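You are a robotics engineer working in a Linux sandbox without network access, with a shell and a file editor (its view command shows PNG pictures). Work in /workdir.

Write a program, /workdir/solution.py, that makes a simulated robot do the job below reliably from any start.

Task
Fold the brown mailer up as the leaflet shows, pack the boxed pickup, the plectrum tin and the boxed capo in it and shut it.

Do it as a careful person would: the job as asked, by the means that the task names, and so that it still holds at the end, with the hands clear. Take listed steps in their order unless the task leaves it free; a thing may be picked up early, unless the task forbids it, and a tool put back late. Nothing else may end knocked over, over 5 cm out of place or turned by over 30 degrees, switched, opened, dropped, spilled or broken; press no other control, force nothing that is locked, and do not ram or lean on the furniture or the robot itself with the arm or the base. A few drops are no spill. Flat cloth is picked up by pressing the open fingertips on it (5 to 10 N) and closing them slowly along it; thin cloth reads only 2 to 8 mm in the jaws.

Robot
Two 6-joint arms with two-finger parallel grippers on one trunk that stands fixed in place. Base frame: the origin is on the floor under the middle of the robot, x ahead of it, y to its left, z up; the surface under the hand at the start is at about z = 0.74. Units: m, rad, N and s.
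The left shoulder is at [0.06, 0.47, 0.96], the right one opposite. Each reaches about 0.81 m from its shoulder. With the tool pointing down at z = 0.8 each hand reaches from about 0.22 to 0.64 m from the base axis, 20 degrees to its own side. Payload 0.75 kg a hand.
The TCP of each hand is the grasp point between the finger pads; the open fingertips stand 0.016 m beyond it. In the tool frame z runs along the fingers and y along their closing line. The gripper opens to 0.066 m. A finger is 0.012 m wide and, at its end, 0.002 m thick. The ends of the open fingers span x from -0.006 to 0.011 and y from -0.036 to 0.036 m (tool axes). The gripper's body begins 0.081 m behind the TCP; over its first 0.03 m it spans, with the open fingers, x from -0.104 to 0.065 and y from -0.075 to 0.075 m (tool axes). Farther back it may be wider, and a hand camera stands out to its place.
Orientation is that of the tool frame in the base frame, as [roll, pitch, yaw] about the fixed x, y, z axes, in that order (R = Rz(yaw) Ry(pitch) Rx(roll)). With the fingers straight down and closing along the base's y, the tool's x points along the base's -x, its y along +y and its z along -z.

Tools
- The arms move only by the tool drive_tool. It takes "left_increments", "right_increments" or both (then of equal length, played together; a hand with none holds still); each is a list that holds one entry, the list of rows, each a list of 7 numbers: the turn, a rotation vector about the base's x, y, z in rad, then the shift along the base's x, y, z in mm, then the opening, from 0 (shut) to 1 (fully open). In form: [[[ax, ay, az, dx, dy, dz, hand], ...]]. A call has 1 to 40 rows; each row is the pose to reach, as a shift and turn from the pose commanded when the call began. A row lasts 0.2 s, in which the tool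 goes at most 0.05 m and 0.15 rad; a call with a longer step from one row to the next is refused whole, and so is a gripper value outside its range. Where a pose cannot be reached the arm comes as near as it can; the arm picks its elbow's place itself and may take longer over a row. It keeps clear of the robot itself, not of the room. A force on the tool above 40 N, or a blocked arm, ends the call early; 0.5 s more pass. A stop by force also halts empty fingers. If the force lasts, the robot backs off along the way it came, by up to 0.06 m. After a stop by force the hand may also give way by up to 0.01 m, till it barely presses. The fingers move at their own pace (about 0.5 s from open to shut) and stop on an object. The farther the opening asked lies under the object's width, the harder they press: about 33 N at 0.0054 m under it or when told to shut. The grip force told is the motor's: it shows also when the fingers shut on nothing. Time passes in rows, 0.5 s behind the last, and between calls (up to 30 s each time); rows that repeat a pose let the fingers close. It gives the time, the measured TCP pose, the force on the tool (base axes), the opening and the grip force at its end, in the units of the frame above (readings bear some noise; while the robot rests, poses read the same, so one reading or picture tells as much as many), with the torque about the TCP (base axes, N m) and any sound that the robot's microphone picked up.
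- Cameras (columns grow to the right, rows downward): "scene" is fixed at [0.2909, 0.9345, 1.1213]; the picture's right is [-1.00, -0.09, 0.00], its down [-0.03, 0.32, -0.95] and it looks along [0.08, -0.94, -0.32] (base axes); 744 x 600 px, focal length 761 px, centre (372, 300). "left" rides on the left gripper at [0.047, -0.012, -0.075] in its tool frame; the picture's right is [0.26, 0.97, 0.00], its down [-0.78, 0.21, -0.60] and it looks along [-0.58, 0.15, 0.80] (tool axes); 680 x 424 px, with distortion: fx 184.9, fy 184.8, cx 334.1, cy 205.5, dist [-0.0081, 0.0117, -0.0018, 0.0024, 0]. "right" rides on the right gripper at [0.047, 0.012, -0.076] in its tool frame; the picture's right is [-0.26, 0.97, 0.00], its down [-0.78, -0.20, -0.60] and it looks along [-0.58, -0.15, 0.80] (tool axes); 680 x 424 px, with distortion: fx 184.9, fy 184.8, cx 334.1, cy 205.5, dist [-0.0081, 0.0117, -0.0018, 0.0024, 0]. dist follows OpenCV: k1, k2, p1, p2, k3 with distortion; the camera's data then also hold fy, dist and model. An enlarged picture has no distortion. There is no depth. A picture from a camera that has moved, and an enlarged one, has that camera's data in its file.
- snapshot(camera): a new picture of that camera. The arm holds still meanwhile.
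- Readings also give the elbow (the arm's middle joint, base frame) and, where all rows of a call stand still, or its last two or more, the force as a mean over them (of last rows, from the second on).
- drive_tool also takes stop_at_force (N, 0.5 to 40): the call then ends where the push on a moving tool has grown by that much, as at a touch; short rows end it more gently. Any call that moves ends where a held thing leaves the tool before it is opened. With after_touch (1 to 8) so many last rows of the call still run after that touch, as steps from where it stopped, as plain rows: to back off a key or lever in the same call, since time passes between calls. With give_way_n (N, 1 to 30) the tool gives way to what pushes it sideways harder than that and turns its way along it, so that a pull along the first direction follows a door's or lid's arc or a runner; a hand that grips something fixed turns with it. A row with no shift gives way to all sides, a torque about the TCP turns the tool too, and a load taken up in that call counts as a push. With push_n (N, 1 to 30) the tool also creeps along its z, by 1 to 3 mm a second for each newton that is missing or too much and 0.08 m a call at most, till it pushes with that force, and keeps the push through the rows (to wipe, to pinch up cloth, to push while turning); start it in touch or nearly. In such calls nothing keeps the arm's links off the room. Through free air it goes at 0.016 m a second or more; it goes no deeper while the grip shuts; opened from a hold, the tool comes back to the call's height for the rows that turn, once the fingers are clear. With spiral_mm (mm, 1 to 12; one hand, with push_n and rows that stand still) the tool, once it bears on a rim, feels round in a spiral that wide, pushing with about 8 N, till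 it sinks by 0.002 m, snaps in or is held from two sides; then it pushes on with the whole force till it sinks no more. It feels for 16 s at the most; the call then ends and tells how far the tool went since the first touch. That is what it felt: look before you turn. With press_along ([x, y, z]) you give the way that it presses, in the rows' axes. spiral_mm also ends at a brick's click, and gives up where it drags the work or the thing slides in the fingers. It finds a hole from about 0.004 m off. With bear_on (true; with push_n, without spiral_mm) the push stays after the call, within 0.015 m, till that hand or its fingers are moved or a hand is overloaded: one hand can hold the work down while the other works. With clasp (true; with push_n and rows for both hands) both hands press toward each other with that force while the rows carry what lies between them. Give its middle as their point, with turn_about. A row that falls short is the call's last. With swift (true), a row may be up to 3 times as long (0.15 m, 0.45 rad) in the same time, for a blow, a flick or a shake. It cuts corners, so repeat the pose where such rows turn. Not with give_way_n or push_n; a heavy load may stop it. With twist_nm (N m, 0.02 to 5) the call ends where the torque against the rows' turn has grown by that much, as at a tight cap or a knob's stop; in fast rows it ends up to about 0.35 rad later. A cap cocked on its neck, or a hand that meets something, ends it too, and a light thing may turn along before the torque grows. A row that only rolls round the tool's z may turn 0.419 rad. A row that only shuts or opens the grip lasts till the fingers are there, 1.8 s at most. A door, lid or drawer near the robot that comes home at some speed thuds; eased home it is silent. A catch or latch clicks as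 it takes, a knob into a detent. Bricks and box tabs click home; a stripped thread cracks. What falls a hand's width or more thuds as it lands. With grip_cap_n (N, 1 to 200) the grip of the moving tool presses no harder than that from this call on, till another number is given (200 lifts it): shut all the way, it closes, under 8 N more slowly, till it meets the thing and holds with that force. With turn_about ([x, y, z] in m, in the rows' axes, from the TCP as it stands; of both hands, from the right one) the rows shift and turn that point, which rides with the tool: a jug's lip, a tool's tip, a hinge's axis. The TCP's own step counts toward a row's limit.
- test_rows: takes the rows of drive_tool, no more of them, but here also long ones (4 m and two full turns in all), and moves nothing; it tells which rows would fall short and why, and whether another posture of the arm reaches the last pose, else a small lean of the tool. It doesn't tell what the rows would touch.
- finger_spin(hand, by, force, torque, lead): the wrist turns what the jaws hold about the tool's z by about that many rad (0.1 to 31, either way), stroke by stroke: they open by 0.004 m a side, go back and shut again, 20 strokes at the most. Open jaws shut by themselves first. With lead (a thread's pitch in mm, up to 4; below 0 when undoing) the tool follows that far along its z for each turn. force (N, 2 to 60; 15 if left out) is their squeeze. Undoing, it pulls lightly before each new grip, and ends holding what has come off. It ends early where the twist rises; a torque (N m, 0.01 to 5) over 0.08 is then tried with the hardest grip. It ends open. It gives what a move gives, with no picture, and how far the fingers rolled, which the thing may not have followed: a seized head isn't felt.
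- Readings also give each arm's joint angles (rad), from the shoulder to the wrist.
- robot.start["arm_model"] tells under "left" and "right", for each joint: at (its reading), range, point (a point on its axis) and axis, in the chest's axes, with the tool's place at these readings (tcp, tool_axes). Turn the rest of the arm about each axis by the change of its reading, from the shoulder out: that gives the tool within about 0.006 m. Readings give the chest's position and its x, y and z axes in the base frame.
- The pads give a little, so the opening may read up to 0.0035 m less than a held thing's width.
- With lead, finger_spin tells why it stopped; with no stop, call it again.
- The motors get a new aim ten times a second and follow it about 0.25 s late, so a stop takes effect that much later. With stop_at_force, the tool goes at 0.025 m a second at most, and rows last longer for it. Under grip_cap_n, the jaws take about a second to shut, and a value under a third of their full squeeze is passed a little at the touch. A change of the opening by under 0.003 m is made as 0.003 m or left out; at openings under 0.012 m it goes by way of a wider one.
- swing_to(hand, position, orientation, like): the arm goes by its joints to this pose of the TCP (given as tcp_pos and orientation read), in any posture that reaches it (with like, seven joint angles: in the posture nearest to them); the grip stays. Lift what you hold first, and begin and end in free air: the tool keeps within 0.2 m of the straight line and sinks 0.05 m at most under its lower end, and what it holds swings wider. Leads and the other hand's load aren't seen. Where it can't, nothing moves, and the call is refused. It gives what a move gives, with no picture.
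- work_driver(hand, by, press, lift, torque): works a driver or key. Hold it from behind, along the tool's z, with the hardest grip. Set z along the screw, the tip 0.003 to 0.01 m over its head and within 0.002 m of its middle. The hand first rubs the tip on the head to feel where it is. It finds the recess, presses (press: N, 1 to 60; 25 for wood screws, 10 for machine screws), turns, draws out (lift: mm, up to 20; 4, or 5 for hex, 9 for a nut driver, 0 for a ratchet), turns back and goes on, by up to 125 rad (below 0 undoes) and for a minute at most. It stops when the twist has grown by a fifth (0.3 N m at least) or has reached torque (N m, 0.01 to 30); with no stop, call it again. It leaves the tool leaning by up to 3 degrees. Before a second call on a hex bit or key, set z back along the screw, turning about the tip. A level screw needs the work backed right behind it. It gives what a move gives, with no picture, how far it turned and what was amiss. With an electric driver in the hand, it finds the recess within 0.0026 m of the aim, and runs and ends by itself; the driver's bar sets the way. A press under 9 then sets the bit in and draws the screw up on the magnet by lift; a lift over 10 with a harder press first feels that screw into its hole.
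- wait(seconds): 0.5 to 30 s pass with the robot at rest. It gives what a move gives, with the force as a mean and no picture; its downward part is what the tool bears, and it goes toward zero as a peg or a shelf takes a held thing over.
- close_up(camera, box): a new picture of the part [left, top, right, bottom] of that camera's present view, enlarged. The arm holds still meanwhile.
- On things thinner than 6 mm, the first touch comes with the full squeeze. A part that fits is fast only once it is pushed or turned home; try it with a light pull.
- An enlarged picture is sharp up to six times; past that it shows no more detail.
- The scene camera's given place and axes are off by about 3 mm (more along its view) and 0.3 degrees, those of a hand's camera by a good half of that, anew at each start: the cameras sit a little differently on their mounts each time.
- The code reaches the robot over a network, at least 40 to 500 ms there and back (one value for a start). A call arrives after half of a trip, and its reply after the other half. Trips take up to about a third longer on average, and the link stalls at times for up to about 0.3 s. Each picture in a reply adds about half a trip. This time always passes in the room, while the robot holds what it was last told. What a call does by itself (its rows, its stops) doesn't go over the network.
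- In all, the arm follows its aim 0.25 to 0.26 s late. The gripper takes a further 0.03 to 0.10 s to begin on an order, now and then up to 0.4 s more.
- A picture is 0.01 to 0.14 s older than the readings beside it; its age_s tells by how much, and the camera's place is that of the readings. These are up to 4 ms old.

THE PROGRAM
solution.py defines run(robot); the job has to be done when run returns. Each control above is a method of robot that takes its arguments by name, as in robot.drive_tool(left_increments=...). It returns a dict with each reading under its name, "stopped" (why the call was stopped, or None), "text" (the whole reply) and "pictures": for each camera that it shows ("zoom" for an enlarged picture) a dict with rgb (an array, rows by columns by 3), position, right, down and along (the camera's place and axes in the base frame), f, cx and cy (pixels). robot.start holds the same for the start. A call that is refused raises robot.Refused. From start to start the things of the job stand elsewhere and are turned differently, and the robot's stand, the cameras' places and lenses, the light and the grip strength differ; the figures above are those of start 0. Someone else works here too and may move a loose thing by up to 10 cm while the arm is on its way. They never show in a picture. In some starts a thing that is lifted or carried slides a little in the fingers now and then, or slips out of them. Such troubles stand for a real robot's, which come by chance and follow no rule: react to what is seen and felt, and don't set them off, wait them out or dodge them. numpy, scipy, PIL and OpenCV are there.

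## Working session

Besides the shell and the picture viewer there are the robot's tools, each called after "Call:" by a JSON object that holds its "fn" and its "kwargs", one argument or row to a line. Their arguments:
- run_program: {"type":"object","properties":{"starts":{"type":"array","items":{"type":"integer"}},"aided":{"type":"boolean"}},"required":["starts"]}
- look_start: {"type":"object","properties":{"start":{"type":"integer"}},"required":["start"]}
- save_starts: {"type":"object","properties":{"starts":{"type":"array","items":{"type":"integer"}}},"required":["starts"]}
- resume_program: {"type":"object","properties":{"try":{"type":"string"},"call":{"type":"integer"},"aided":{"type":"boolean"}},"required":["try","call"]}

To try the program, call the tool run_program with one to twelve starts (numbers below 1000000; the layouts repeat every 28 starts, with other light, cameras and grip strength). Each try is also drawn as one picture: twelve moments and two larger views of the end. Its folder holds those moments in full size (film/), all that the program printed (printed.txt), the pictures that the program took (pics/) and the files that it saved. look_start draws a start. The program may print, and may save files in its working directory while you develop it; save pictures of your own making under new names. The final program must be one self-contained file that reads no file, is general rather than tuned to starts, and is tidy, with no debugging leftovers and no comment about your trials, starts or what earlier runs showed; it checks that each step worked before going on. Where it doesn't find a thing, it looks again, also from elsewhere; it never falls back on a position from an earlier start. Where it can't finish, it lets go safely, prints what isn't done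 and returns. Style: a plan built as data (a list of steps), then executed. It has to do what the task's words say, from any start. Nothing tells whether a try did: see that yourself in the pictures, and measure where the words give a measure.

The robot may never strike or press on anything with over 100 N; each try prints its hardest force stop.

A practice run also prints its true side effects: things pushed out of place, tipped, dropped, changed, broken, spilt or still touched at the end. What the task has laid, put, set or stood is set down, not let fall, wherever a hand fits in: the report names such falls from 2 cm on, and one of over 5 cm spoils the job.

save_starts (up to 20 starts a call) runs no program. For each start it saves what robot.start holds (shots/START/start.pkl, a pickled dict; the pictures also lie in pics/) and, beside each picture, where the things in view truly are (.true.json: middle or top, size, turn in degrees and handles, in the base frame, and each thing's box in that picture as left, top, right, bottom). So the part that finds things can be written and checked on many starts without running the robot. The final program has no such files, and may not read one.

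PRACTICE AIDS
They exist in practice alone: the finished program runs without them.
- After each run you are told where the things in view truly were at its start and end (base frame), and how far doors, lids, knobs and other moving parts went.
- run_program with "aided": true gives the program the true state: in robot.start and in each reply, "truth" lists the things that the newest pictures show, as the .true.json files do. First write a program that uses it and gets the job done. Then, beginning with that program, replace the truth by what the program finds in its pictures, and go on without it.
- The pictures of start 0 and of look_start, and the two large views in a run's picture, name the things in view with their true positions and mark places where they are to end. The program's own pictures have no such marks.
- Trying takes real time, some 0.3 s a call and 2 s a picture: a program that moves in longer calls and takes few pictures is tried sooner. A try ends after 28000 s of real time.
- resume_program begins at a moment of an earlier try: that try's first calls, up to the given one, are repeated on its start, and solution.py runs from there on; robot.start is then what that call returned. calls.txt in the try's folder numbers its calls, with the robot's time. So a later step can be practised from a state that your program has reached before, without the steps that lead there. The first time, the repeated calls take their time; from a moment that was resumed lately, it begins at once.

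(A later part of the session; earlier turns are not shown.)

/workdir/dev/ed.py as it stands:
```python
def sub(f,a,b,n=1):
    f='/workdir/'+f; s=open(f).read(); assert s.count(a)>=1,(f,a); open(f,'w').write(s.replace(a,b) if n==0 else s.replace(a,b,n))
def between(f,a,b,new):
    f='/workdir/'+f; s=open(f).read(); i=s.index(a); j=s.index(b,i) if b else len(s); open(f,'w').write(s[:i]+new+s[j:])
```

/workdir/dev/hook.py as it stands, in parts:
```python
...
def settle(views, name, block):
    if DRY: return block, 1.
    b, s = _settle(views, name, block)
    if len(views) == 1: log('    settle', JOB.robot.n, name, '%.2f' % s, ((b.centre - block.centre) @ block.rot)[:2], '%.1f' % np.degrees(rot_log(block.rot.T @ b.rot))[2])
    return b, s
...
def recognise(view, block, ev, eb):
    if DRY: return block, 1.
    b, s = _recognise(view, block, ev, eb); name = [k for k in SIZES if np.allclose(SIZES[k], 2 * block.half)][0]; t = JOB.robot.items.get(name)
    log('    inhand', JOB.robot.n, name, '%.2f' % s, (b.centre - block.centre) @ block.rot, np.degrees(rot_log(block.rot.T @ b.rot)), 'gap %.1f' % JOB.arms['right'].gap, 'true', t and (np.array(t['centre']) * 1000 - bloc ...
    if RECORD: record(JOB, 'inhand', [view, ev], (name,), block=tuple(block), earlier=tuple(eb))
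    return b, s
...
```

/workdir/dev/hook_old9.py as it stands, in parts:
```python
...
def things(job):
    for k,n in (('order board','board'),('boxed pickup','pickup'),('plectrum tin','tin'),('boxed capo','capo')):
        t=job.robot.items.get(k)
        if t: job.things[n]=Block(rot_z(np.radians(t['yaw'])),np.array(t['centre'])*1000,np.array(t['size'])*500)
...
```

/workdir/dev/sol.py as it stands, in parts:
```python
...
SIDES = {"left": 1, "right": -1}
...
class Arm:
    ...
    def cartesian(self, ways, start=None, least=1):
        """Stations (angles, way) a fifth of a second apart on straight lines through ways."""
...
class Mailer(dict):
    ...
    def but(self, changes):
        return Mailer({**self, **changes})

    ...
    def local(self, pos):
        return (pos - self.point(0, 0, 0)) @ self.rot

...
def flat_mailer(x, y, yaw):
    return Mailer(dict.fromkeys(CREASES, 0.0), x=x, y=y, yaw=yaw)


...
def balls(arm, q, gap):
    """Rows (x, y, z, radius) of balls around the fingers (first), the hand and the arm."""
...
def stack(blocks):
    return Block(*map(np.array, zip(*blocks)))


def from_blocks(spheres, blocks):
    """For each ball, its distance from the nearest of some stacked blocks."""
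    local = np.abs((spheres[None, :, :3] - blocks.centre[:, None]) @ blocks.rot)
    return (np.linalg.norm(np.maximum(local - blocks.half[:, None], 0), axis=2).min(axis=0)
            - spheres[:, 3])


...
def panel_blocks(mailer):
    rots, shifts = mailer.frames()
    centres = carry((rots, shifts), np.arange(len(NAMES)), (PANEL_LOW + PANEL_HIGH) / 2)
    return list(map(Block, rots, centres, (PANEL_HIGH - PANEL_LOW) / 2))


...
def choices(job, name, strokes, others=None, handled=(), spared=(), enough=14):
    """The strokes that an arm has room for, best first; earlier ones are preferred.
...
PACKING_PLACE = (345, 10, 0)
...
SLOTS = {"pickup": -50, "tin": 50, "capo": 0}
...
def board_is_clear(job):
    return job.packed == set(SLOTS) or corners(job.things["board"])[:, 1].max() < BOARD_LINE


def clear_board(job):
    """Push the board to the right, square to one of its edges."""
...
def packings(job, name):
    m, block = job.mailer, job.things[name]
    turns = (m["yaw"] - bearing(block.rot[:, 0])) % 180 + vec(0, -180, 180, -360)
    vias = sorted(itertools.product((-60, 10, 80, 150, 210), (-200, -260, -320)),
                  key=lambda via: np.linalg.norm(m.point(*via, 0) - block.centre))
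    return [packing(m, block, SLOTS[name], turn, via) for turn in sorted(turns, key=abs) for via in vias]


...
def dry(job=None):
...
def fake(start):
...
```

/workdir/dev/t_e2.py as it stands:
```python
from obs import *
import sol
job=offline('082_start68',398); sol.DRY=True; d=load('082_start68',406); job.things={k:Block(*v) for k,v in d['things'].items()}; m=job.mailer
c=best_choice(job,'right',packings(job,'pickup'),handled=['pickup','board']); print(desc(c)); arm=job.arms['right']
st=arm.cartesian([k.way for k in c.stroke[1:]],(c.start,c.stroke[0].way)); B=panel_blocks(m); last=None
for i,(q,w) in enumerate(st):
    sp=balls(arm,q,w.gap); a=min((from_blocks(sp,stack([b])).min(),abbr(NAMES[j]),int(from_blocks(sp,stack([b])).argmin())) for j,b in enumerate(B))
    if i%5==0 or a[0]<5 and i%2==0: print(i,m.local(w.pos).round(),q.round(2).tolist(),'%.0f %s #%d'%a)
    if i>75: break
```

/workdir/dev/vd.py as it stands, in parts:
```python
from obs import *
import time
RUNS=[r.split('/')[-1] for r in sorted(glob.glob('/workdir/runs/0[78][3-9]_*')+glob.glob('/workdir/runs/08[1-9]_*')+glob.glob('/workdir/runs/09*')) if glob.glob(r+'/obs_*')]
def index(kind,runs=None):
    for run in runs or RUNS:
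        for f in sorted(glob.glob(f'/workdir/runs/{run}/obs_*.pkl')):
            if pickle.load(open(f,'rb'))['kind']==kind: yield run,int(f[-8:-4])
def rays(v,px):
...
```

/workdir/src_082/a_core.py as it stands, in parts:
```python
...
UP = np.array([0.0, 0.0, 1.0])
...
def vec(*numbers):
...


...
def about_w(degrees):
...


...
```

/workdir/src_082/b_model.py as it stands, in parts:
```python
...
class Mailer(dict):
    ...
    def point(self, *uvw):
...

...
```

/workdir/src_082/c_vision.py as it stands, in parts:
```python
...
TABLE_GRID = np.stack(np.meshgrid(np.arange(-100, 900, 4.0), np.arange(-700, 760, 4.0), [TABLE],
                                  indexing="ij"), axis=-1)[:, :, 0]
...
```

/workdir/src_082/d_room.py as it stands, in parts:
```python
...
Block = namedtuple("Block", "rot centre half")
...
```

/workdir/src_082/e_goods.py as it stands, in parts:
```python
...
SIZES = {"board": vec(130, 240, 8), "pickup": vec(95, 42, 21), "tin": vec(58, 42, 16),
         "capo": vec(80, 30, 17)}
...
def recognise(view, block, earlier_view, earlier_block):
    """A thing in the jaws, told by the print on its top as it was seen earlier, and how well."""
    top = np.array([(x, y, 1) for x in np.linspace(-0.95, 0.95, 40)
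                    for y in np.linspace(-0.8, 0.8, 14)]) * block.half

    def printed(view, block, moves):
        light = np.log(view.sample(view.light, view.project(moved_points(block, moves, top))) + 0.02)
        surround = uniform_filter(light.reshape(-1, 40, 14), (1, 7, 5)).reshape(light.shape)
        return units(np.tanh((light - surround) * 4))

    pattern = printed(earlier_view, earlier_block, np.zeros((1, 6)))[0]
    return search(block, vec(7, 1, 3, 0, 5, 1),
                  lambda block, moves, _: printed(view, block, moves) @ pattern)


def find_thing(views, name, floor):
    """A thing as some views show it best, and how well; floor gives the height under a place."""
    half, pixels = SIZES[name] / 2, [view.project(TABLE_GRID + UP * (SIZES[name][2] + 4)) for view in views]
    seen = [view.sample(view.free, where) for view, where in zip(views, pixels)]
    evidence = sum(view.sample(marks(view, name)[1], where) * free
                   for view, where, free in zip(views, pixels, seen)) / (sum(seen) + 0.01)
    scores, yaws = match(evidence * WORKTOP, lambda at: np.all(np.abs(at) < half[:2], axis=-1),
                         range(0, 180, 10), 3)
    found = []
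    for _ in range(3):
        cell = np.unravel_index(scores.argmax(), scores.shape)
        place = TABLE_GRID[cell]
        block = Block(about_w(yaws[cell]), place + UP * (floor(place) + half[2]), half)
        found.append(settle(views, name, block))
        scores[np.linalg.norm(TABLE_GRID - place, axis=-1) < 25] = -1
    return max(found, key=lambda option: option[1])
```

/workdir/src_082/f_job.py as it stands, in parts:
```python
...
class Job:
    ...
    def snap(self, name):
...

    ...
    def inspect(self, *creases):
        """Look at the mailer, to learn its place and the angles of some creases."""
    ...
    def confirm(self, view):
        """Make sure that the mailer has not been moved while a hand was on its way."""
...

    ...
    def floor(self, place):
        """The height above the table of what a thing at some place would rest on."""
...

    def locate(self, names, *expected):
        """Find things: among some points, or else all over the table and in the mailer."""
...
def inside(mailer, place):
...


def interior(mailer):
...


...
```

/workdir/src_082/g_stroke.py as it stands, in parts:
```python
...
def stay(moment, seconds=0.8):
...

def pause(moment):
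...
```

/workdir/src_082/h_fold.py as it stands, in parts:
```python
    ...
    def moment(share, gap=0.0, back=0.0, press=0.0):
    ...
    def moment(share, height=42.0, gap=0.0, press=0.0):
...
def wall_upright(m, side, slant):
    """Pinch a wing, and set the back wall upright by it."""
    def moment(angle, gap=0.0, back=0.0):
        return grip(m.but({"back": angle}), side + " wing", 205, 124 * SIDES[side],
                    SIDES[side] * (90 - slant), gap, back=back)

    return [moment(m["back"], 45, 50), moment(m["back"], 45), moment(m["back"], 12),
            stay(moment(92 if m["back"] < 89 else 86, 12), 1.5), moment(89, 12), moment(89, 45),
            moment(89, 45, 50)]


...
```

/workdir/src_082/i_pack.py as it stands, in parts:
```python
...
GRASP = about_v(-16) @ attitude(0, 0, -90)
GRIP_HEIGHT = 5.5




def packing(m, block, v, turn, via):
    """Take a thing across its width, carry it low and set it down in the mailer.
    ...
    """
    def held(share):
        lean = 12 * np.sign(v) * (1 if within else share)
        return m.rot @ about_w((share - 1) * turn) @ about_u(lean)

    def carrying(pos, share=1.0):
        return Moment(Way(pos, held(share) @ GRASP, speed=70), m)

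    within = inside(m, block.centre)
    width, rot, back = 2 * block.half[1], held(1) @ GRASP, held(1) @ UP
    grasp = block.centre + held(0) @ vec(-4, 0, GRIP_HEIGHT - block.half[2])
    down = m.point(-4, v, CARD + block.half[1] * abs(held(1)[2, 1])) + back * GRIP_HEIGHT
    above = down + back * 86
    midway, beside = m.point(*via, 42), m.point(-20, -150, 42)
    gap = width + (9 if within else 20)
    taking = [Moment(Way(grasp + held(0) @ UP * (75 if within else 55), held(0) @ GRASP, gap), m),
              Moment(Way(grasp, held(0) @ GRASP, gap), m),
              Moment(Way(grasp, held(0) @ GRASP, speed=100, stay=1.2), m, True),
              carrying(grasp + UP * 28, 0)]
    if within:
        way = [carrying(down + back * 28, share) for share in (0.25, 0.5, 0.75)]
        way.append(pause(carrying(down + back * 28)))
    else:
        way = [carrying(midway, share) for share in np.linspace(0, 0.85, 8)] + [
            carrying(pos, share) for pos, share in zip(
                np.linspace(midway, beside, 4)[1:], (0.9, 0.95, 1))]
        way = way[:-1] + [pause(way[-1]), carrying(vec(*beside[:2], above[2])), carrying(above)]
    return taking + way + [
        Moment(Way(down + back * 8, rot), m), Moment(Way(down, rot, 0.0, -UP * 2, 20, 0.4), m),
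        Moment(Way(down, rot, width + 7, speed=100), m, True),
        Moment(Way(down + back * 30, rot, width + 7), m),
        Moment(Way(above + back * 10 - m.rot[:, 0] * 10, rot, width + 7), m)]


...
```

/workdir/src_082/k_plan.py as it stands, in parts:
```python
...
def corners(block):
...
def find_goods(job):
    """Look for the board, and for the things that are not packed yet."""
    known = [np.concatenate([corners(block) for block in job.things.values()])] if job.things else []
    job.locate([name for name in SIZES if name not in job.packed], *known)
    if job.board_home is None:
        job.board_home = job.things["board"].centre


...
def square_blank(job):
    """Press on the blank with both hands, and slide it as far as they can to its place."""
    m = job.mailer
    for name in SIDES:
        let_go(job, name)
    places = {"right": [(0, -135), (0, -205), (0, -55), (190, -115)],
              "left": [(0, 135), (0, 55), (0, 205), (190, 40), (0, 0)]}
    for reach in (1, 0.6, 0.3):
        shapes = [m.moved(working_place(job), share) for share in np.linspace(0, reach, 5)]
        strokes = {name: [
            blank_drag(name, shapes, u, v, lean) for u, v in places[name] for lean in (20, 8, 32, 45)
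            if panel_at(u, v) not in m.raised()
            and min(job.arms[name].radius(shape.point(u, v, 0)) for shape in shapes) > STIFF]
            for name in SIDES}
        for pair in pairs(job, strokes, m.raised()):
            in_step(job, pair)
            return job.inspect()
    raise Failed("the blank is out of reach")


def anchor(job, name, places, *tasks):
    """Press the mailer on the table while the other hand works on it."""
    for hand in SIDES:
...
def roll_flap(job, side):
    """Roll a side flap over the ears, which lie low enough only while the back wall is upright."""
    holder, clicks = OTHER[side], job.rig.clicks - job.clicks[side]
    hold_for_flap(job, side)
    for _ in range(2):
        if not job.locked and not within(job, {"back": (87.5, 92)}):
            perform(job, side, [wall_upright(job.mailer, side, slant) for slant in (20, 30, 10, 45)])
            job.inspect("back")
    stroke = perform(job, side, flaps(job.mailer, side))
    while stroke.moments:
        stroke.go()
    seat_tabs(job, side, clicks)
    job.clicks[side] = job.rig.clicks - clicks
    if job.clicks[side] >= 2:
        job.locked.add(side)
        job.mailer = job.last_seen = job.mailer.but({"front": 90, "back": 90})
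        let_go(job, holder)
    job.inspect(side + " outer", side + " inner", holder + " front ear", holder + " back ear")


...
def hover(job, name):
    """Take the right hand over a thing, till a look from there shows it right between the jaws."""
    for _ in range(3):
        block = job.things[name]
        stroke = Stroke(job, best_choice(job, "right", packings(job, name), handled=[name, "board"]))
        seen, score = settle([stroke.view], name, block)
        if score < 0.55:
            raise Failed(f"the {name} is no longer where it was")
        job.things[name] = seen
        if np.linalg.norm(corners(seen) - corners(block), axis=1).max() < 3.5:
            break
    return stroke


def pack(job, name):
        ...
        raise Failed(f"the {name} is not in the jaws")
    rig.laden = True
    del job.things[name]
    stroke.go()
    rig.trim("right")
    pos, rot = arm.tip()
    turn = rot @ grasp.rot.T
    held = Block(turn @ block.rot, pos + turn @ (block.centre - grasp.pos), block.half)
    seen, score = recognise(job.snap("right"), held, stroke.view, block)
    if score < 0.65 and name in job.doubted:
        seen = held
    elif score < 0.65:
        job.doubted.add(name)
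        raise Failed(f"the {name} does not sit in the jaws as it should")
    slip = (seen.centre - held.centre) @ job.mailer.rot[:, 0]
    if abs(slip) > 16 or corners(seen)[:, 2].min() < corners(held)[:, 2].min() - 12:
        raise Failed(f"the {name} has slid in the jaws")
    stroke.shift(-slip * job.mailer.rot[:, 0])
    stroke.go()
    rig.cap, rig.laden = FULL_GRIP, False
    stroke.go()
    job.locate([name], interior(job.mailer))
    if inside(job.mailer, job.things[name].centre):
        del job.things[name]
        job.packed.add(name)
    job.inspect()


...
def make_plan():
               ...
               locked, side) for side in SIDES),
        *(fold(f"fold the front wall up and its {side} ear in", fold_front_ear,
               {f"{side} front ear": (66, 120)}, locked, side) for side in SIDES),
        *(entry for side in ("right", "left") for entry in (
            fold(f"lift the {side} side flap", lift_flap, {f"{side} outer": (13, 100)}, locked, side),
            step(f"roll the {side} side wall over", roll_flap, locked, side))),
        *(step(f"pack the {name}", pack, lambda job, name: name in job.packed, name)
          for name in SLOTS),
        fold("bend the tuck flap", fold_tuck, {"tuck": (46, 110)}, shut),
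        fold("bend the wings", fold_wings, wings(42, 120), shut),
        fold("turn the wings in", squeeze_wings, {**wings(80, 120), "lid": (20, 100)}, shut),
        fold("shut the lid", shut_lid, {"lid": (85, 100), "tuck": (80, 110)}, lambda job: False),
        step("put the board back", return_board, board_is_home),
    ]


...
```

View /workdir/dev/m.png

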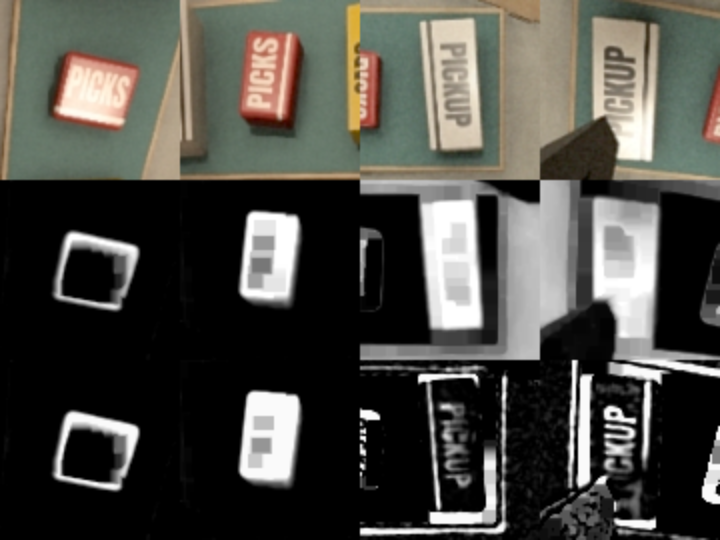

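```bash
cd /workdir; python3 - <<'P'
import sys; sys.path.insert(0,'dev')
from ed import *
f='src/e_goods.py'
between(f,'''    found = []
    for _ in range(3):''',None,'''    found = []
    while len(found) < 14 and all(score < 0.8 for _, score in found):
        cell = np.unravel_index(scores.argmax(), scores.shape)
        place = TABLE_GRID[cell]
        block = Block(about_w(yaws[cell]), place + UP * (floor(place) + half[2]), half)
        found.append(settle(views, name, block))
        scores[np.linalg.norm(TABLE_GRID - place, axis=-1) < 25] = -1
    return max(found, key=lambda option: option[1])
''')
sub(f,'vec(7, 1, 3, 0, 5, 1)','vec(7, 1, 3, 0, 3, 1)')
f='src/k_plan.py'
between(f,'''    known = [np.concatenate([corners(block)''','''    if job.board_home is None''','''    if not job.things:
        job.locate(["board"])
    job.locate([name for name in SIZES if name not in job.packed],
               np.concatenate([corners(block) for block in job.things.values()]))
''')
sub(f,'score < 0.65','score < 0.5',0)
sub(f,'''    seen, score = recognise(job.snap("right"), held, stroke.view, block)
''','''    view = job.snap("right")
    job.confirm(view)
    seen, score = recognise(view, held, stroke.view, block)
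''')
sub(f,'''    job.locate([name], interior(job.mailer))
    if inside(job.mailer, job.things[name].centre):
        del job.things[name]
        job.packed.add(name)
    job.inspect()
''','''    job.inspect()
    job.locate([name], interior(job.mailer))
    if inside(job.mailer, job.things[name].centre):
        del job.things[name]
        job.packed.add(name)
''')
sub(f,'{"back": (87.5, 92)}','{"back": (88.5, 93.5)}')
sub(f,'{"tuck": (46, 110)}','{"tuck": (50, 110)}')
sub('src/h_fold.py','''stay(moment(92 if m["back"] < 89 else 86, 12), 1.5), moment(89, 12), moment(89, 45),
            moment(89, 45, 50)]''','''stay(moment(94 if m["back"] < 91 else 88, 12), 1.5), moment(91, 12), moment(91, 45),
            moment(91, 45, 50)]''')
f='src/i_pack.py'
sub(f,'''GRIP_HEIGHT = 5.5




''','''GRIP_HEIGHT = 5.5


''')
between(f,'''    if within:
        way = [''','''    return taking + way''','''    if within:
        way = leg(down + back * 28, down + back * 28, (0, 1))
        way[-1] = pause(way[-1])
    else:
        way = (leg(grasp + UP * 28, midway, (0, 0)) + leg(midway, midway, (0, 0.85))
               + leg(midway, beside, (0.85, 1)))
        way[-1] = pause(way[-1])
        way += leg(beside, raised) + leg(raised, above)
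''')
sub(f,'''    within = inside(m, block.centre)
''','''    def leg(start, end, shares=(1, 1)):
        count = int(max(np.linalg.norm(end - start) / 26, abs(turn * (shares[1] - shares[0])) / 16)) + 1
        return [carrying(start + t * (end - start), np.interp(t, (0, 1), shares))
                for t in np.arange(1, count + 1) / count]

    within = inside(m, block.centre)
''')
sub(f,'''    gap = width + (9''','''    raised, gap = vec(*beside[:2], above[2]), width + (9''')
P
sh dev/build.sh dev/hook.py dev/x.py; sed -n '/^def packing/,/^def tuck_fold/p' src/i_pack.py | tail -32; cd dev; cat evg.py; python3 t_e2.py | awk 'NR==1 || $(NF-2)<12'
```

```text
    def leg(start, end, shares=(1, 1)):
        count = int(max(np.linalg.norm(end - start) / 26, abs(turn * (shares[1] - shares[0])) / 16)) + 1
        return [carrying(start + t * (end - start), np.interp(t, (0, 1), shares))
                for t in np.arange(1, count + 1) / count]

    within = inside(m, block.centre)
    width, rot, back = 2 * block.half[1], held(1) @ GRASP, held(1) @ UP
    grasp = block.centre + held(0) @ vec(-4, 0, GRIP_HEIGHT - block.half[2])
    down = m.point(-4, v, CARD + block.half[1] * abs(held(1)[2, 1])) + back * GRIP_HEIGHT
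    above = down + back * 86
    midway, beside = m.point(*via, 42), m.point(-20, -150, 42)
    raised, gap = vec(*beside[:2], above[2]), width + (9 if within else 20)
    taking = [Moment(Way(grasp + held(0) @ UP * (75 if within else 55), held(0) @ GRASP, gap), m),
              Moment(Way(grasp, held(0) @ GRASP, gap), m),
              Moment(Way(grasp, held(0) @ GRASP, speed=100, stay=1.2), m, True),
              carrying(grasp + UP * 28, 0)]
    if within:
        way = leg(down + back * 28, down + back * 28, (0, 1))
        way[-1] = pause(way[-1])
    else:
        way = (leg(grasp + UP * 28, midway, (0, 0)) + leg(midway, midway, (0, 0.85))
               + leg(midway, beside, (0.85, 1)))
        way[-1] = pause(way[-1])
        way += leg(beside, raised) + leg(raised, above)
    return taking + way + [
        Moment(Way(down + back * 8, rot), m), Moment(Way(down, rot, 0.0, -UP * 2, 20, 0.4), m),
        Moment(Way(down, rot, width + 7, speed=100), m, True),
        Moment(Way(down + back * 30, rot, width + 7), m),
        Moment(Way(above + back * 10 - m.rot[:, 0] * 10, rot, width + 7), m)]


def tuck_fold(m, side, slant):
from vd import *
from multiprocessing import Pool
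cv2.setNumThreads(1)
def one(a):
    r,n=a; d=load(r,n); g=vec(d['gauge']['x'],d['gauge']['y'],0); out=[]
    for k,t in d['items'].items():
        if k not in d['fresh']: continue
        c=np.array(t['centre'])*1000+g; t0=time.time()
        inbox=k!='board' and c[2]-SIZES[k][2]/2<745 and np.linalg.norm(d['T'].local(c)[:2])<80
        if d['kind']=='inspect' and not inbox: continue
        if d['kind']=='confirm':
            b0=Block(about_w(t['yaw']+4),c+vec(5,-4,0),SIZES[k]/2); v=d['V'][0]
            if k=='board' or np.linalg.norm(v.arm.tip()[0]-c)>75: continue
            b,s=settle(d['V'],k,b0,7*FLAT_MOVES)
        else: b,s=find_thing(d['V'],k,lambda p:round(c[2]-SIZES[k][2]/2-740))
        out.append((r,n,k,inbox,s,(b.centre-c)[:2],(bearing(b.rot[:,0])-t['yaw']+90)%180-90,time.time()-t0))
    return out
if __name__=='__main__':
    L=[a for a in index(sys.argv[1]) if a[0][:3] in sys.argv[2:]]
    with Pool(2) as p: R=sum(p.map(one,L,2),[])
    for r,n,k,ib,s,e,y,t in R:
        if s<.5 or np.linalg.norm(e)>4 or abs(y)>3: print(r[1:3]+r[-3:],n,k,'box'*int(ib),'%.2f'%s,e,'%.0f'%y)
    for k in SIZES:
        A=[x for x in R if x[2]==k]
        if A: print(k,len(A),'score',np.percentile([x[4] for x in A],(10,50)).round(2).tolist(),'err',np.percentile([np.linalg.norm(x[5]) for x in A],(50,90)),'yaw',np.percentile([abs(x[6]) for x in A],(50,90)),'t %.2f'%np.mean([x[7] for x in A]))
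right -0 at [ 214. -248.   14.] lean 16 az 114 close -156 q345 [-0.3  1.3 -1.4]
22 [ 147. -284.   42.] [0.54, 0.67, 1.51, -0.33, 1.03, -1.3] 4 RW #24
24 [ 125. -296.   42.] [0.54, 0.6, 1.64, -0.34, 0.97, -1.27] -0 RW #24
25 [ 114. -302.   42.] [0.55, 0.57, 1.7, -0.35, 0.95, -1.26] 4 RW #24
```

```bash
cd /workdir/dev; cat > feas3.py <<'P'
import sol,sys,io,contextlib; from sol import *
from multiprocessing import Pool
def one(s):
    job=fake(s); out=[]
    def experiment(job):
        if not board_is_clear(job): clear_board(job)
        m=job.mailer=flat_mailer(*PACKING_PLACE).but({'front':90,'back':90,**{f'{a} {b}':90 for a in SIDES for b in ('outer','top','inner','front ear','back ear')}})
        for name in SLOTS:
            t=time.time(); C=choices(job,'right',packings(job,name),handled=[name,'board']); t=time.time()-t
            if C:
                c=C[0]; arm=job.arms['right']; st=arm.cartesian([k.way for k in c.stroke[1:]],(c.start,c.stroke[0].way)); B=stack(panel_blocks(m))
                far=min(from_blocks(balls(arm,q,w.gap),B).min() for q,w in st if m.local(w.pos)[1]<-140)
                out.append('%d/%d(%d)'%(c.score,far,len(C)))
            else: out.append('NONE')
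            del job.things[name]
        out.append('%.0fs'%t)
    sol.experiment=experiment
    with contextlib.redirect_stdout(io.StringIO()) as f: dry(job)
    return '%d: %s %s'%(s,' '.join(out),'ERR' if 'Error' in f.getvalue() or 'Failed' in f.getvalue() else '')
if __name__=='__main__':
    with Pool(2) as P: print(' | '.join(P.map(one,range(28))))
P
time python3 feas3.py; python3 evg.py goods 082 2>&1 | tail -14
```

```text
0: -4/-6(16) 4/29(15) 2/29(23) 1s  | 1: 3/19(17) 3/29(21) 0/29(25) 1s  | 2: 0/11(7) -10/17(6) -1/12(14) 1s  | 3: 0/11(10) -10/17(6) -1/14(7) 1s  | 4: -6/2(4) -1/0(14) 3/12(15) 1s  | 5: -2/11(7) 0/9(5) -1/5(13) 1s  | 6: 0/12(8) -8/-5(10) -1/5(10) 1s  | 7: 4/19(18) 3/14(6) 1/8(10) 1s  | 8: 3/5(19) 3/38(19) 2/29(25) 1s  | 9: 0/19(22) 3/38(19) 2/7(22) 2s  | 10: 0/19(6) -1/9(10) -1/12(12) 1s  | 11: -10/2(4) 0/11(8) -1/4(10) 1s  | 12: 0/0(8) 3/10(6) 3/28(21) 1s  | 13: 3/16(19) 3/34(19) -5/29(5) 1s  | 14: 4/19(19) 4/34(14) -6/11(5) 1s  | 15: 0/11(4) 0/19(6) -2/9(5) 1s  | 16: 1/10(7) -1/23(6) -3/-6(15) 1s  | 17: 3/19(18) 3/31(19) -2/29(25) 2s  | 18: -1/3(22) -4/18(21) -1/17(5) 1s  | 19: -2/11(7) 0/9(5) -1/1(13) 1s  | 20: 0/19(5) 0/6(10) -1/18(13) 1s  | 21: 0/11(4) 3/38(21) 2/29(20) 1s  | 22: -1/11(6) 0/5(6) -2/2(8) 1s  | 23: 3/19(20) 3/5(18) 0/-1(9) 1s  | 24: 4/19(17) 3/20(16) -5/11(5) 1s  | 25: -4/19(4) 3/30(21) 3/10(23) 1s  | 26: 0/17(7) 0/17(6) -1/29(6) 0s  | 27: -9/1(4) -2/0(9) -2/13(10) 1s 
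82t76 483 tin  0.02 [391.9 591.7] 37
82t76 483 capo  0.14 [-180.8  449.1] 27
82t76 506 pickup box 0.33 [324.  136.9] 52
82t76 522 pickup box 0.82 [16.7 -0.7] -5
82t76 522 capo  0.18 [-181.3  491.7] 28
82t76 534 pickup box 0.44 [355.3 290.8] 57
82t76 534 tin box 0.45 [  50.1 -516.2] -1
82t76 695 pickup box 0.27 [318.5 103. ] -69
82t76 695 tin box 0.53 [ 131.1 -586.7] 5
82t76 695 capo box 0.33 [ 125.6 -500. ] -7
board 40 score [0.73, 0.83] err [2.9 4.1] yaw [0.3 0.9] t 0.89
pickup 53 score [0.28, 0.87] err [  3.4 460.5] yaw [ 1.4 68.9] t 0.84
tin 53 score [0.52, 0.92] err [  3.2 589.1] yaw [ 1.  80.1] t 0.55
capo 53 score [0.14, 0.91] err [  3.5 522.4] yaw [ 1.  27.8] t 0.64
real	0m52.894s
user	1m33.483s
sys	0m0.339s
```

```bash
cd /workdir; python3 - <<'P'
import sys; sys.path.insert(0,'dev')
from ed import *
f='src/k_plan.py'
between(f,'''    vias = sorted(itertools.product(''','''def hover''','''    vias = sorted(itertools.product((-70, 0, 70, 140, 210), (-210, -280, -350)),
                  key=lambda via: np.linalg.norm(m.point(*via, 0) - block.centre))
    return [packing(m, block, SLOTS[name], turn, via, corner)
            for turn in sorted(turns, key=abs) for via in [m.local(block.centre)[:2]] + vias
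            for corner in (False, True)]


''')
P
git diff --stat 2>/dev/null; cd dev; python3 - <<'P'
import pickle,sys
sys.argv=['x']
from evg import *
L=[a for a in index('goods') if a[0][:3] in ('081','082')]
with Pool(2) as p: R=sum(p.map(one,L,2),[])
for k in SIZES:
    A=[x for x in R if x[2]==k]; print(k,'right',np.sort([x[4] for x in A if np.linalg.norm(x[5])<8])[:6].round(2).tolist(),'wrong',[(round(float(x[4]),2),int(np.linalg.norm(x[5]))) for x in sorted(A,key=lambda x:-x[4]) if np.linalg.norm(x[5])>=8][:5])
P
```

```text
board right [0.6499999761581421, 0.6700000166893005, 0.7099999785423279, 0.7200000286102295, 0.7300000190734863, 0.7300000190734863] wrong []
pickup right [0.7400000095367432, 0.7599999904632568, 0.7699999809265137, 0.7799999713897705, 0.8100000023841858, 0.8199999928474426] wrong [(0.82, 16), (0.44, 459), (0.43, 460), (0.43, 247), (0.42, 443)]
tin right [0.8100000023841858, 0.8299999833106995, 0.8899999856948853, 0.8899999856948853, 0.8999999761581421, 0.9100000262260437] wrong [(0.85, 10), (0.77, 521), (0.74, 612), (0.69, 540), (0.63, 603)]
capo right [0.6899999976158142, 0.7799999713897705, 0.8199999928474426, 0.8199999928474426, 0.8199999928474426, 0.8199999928474426] wrong [(0.78, 9), (0.67, 8), (0.56, 546), (0.33, 515), (0.23, 614)]
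```

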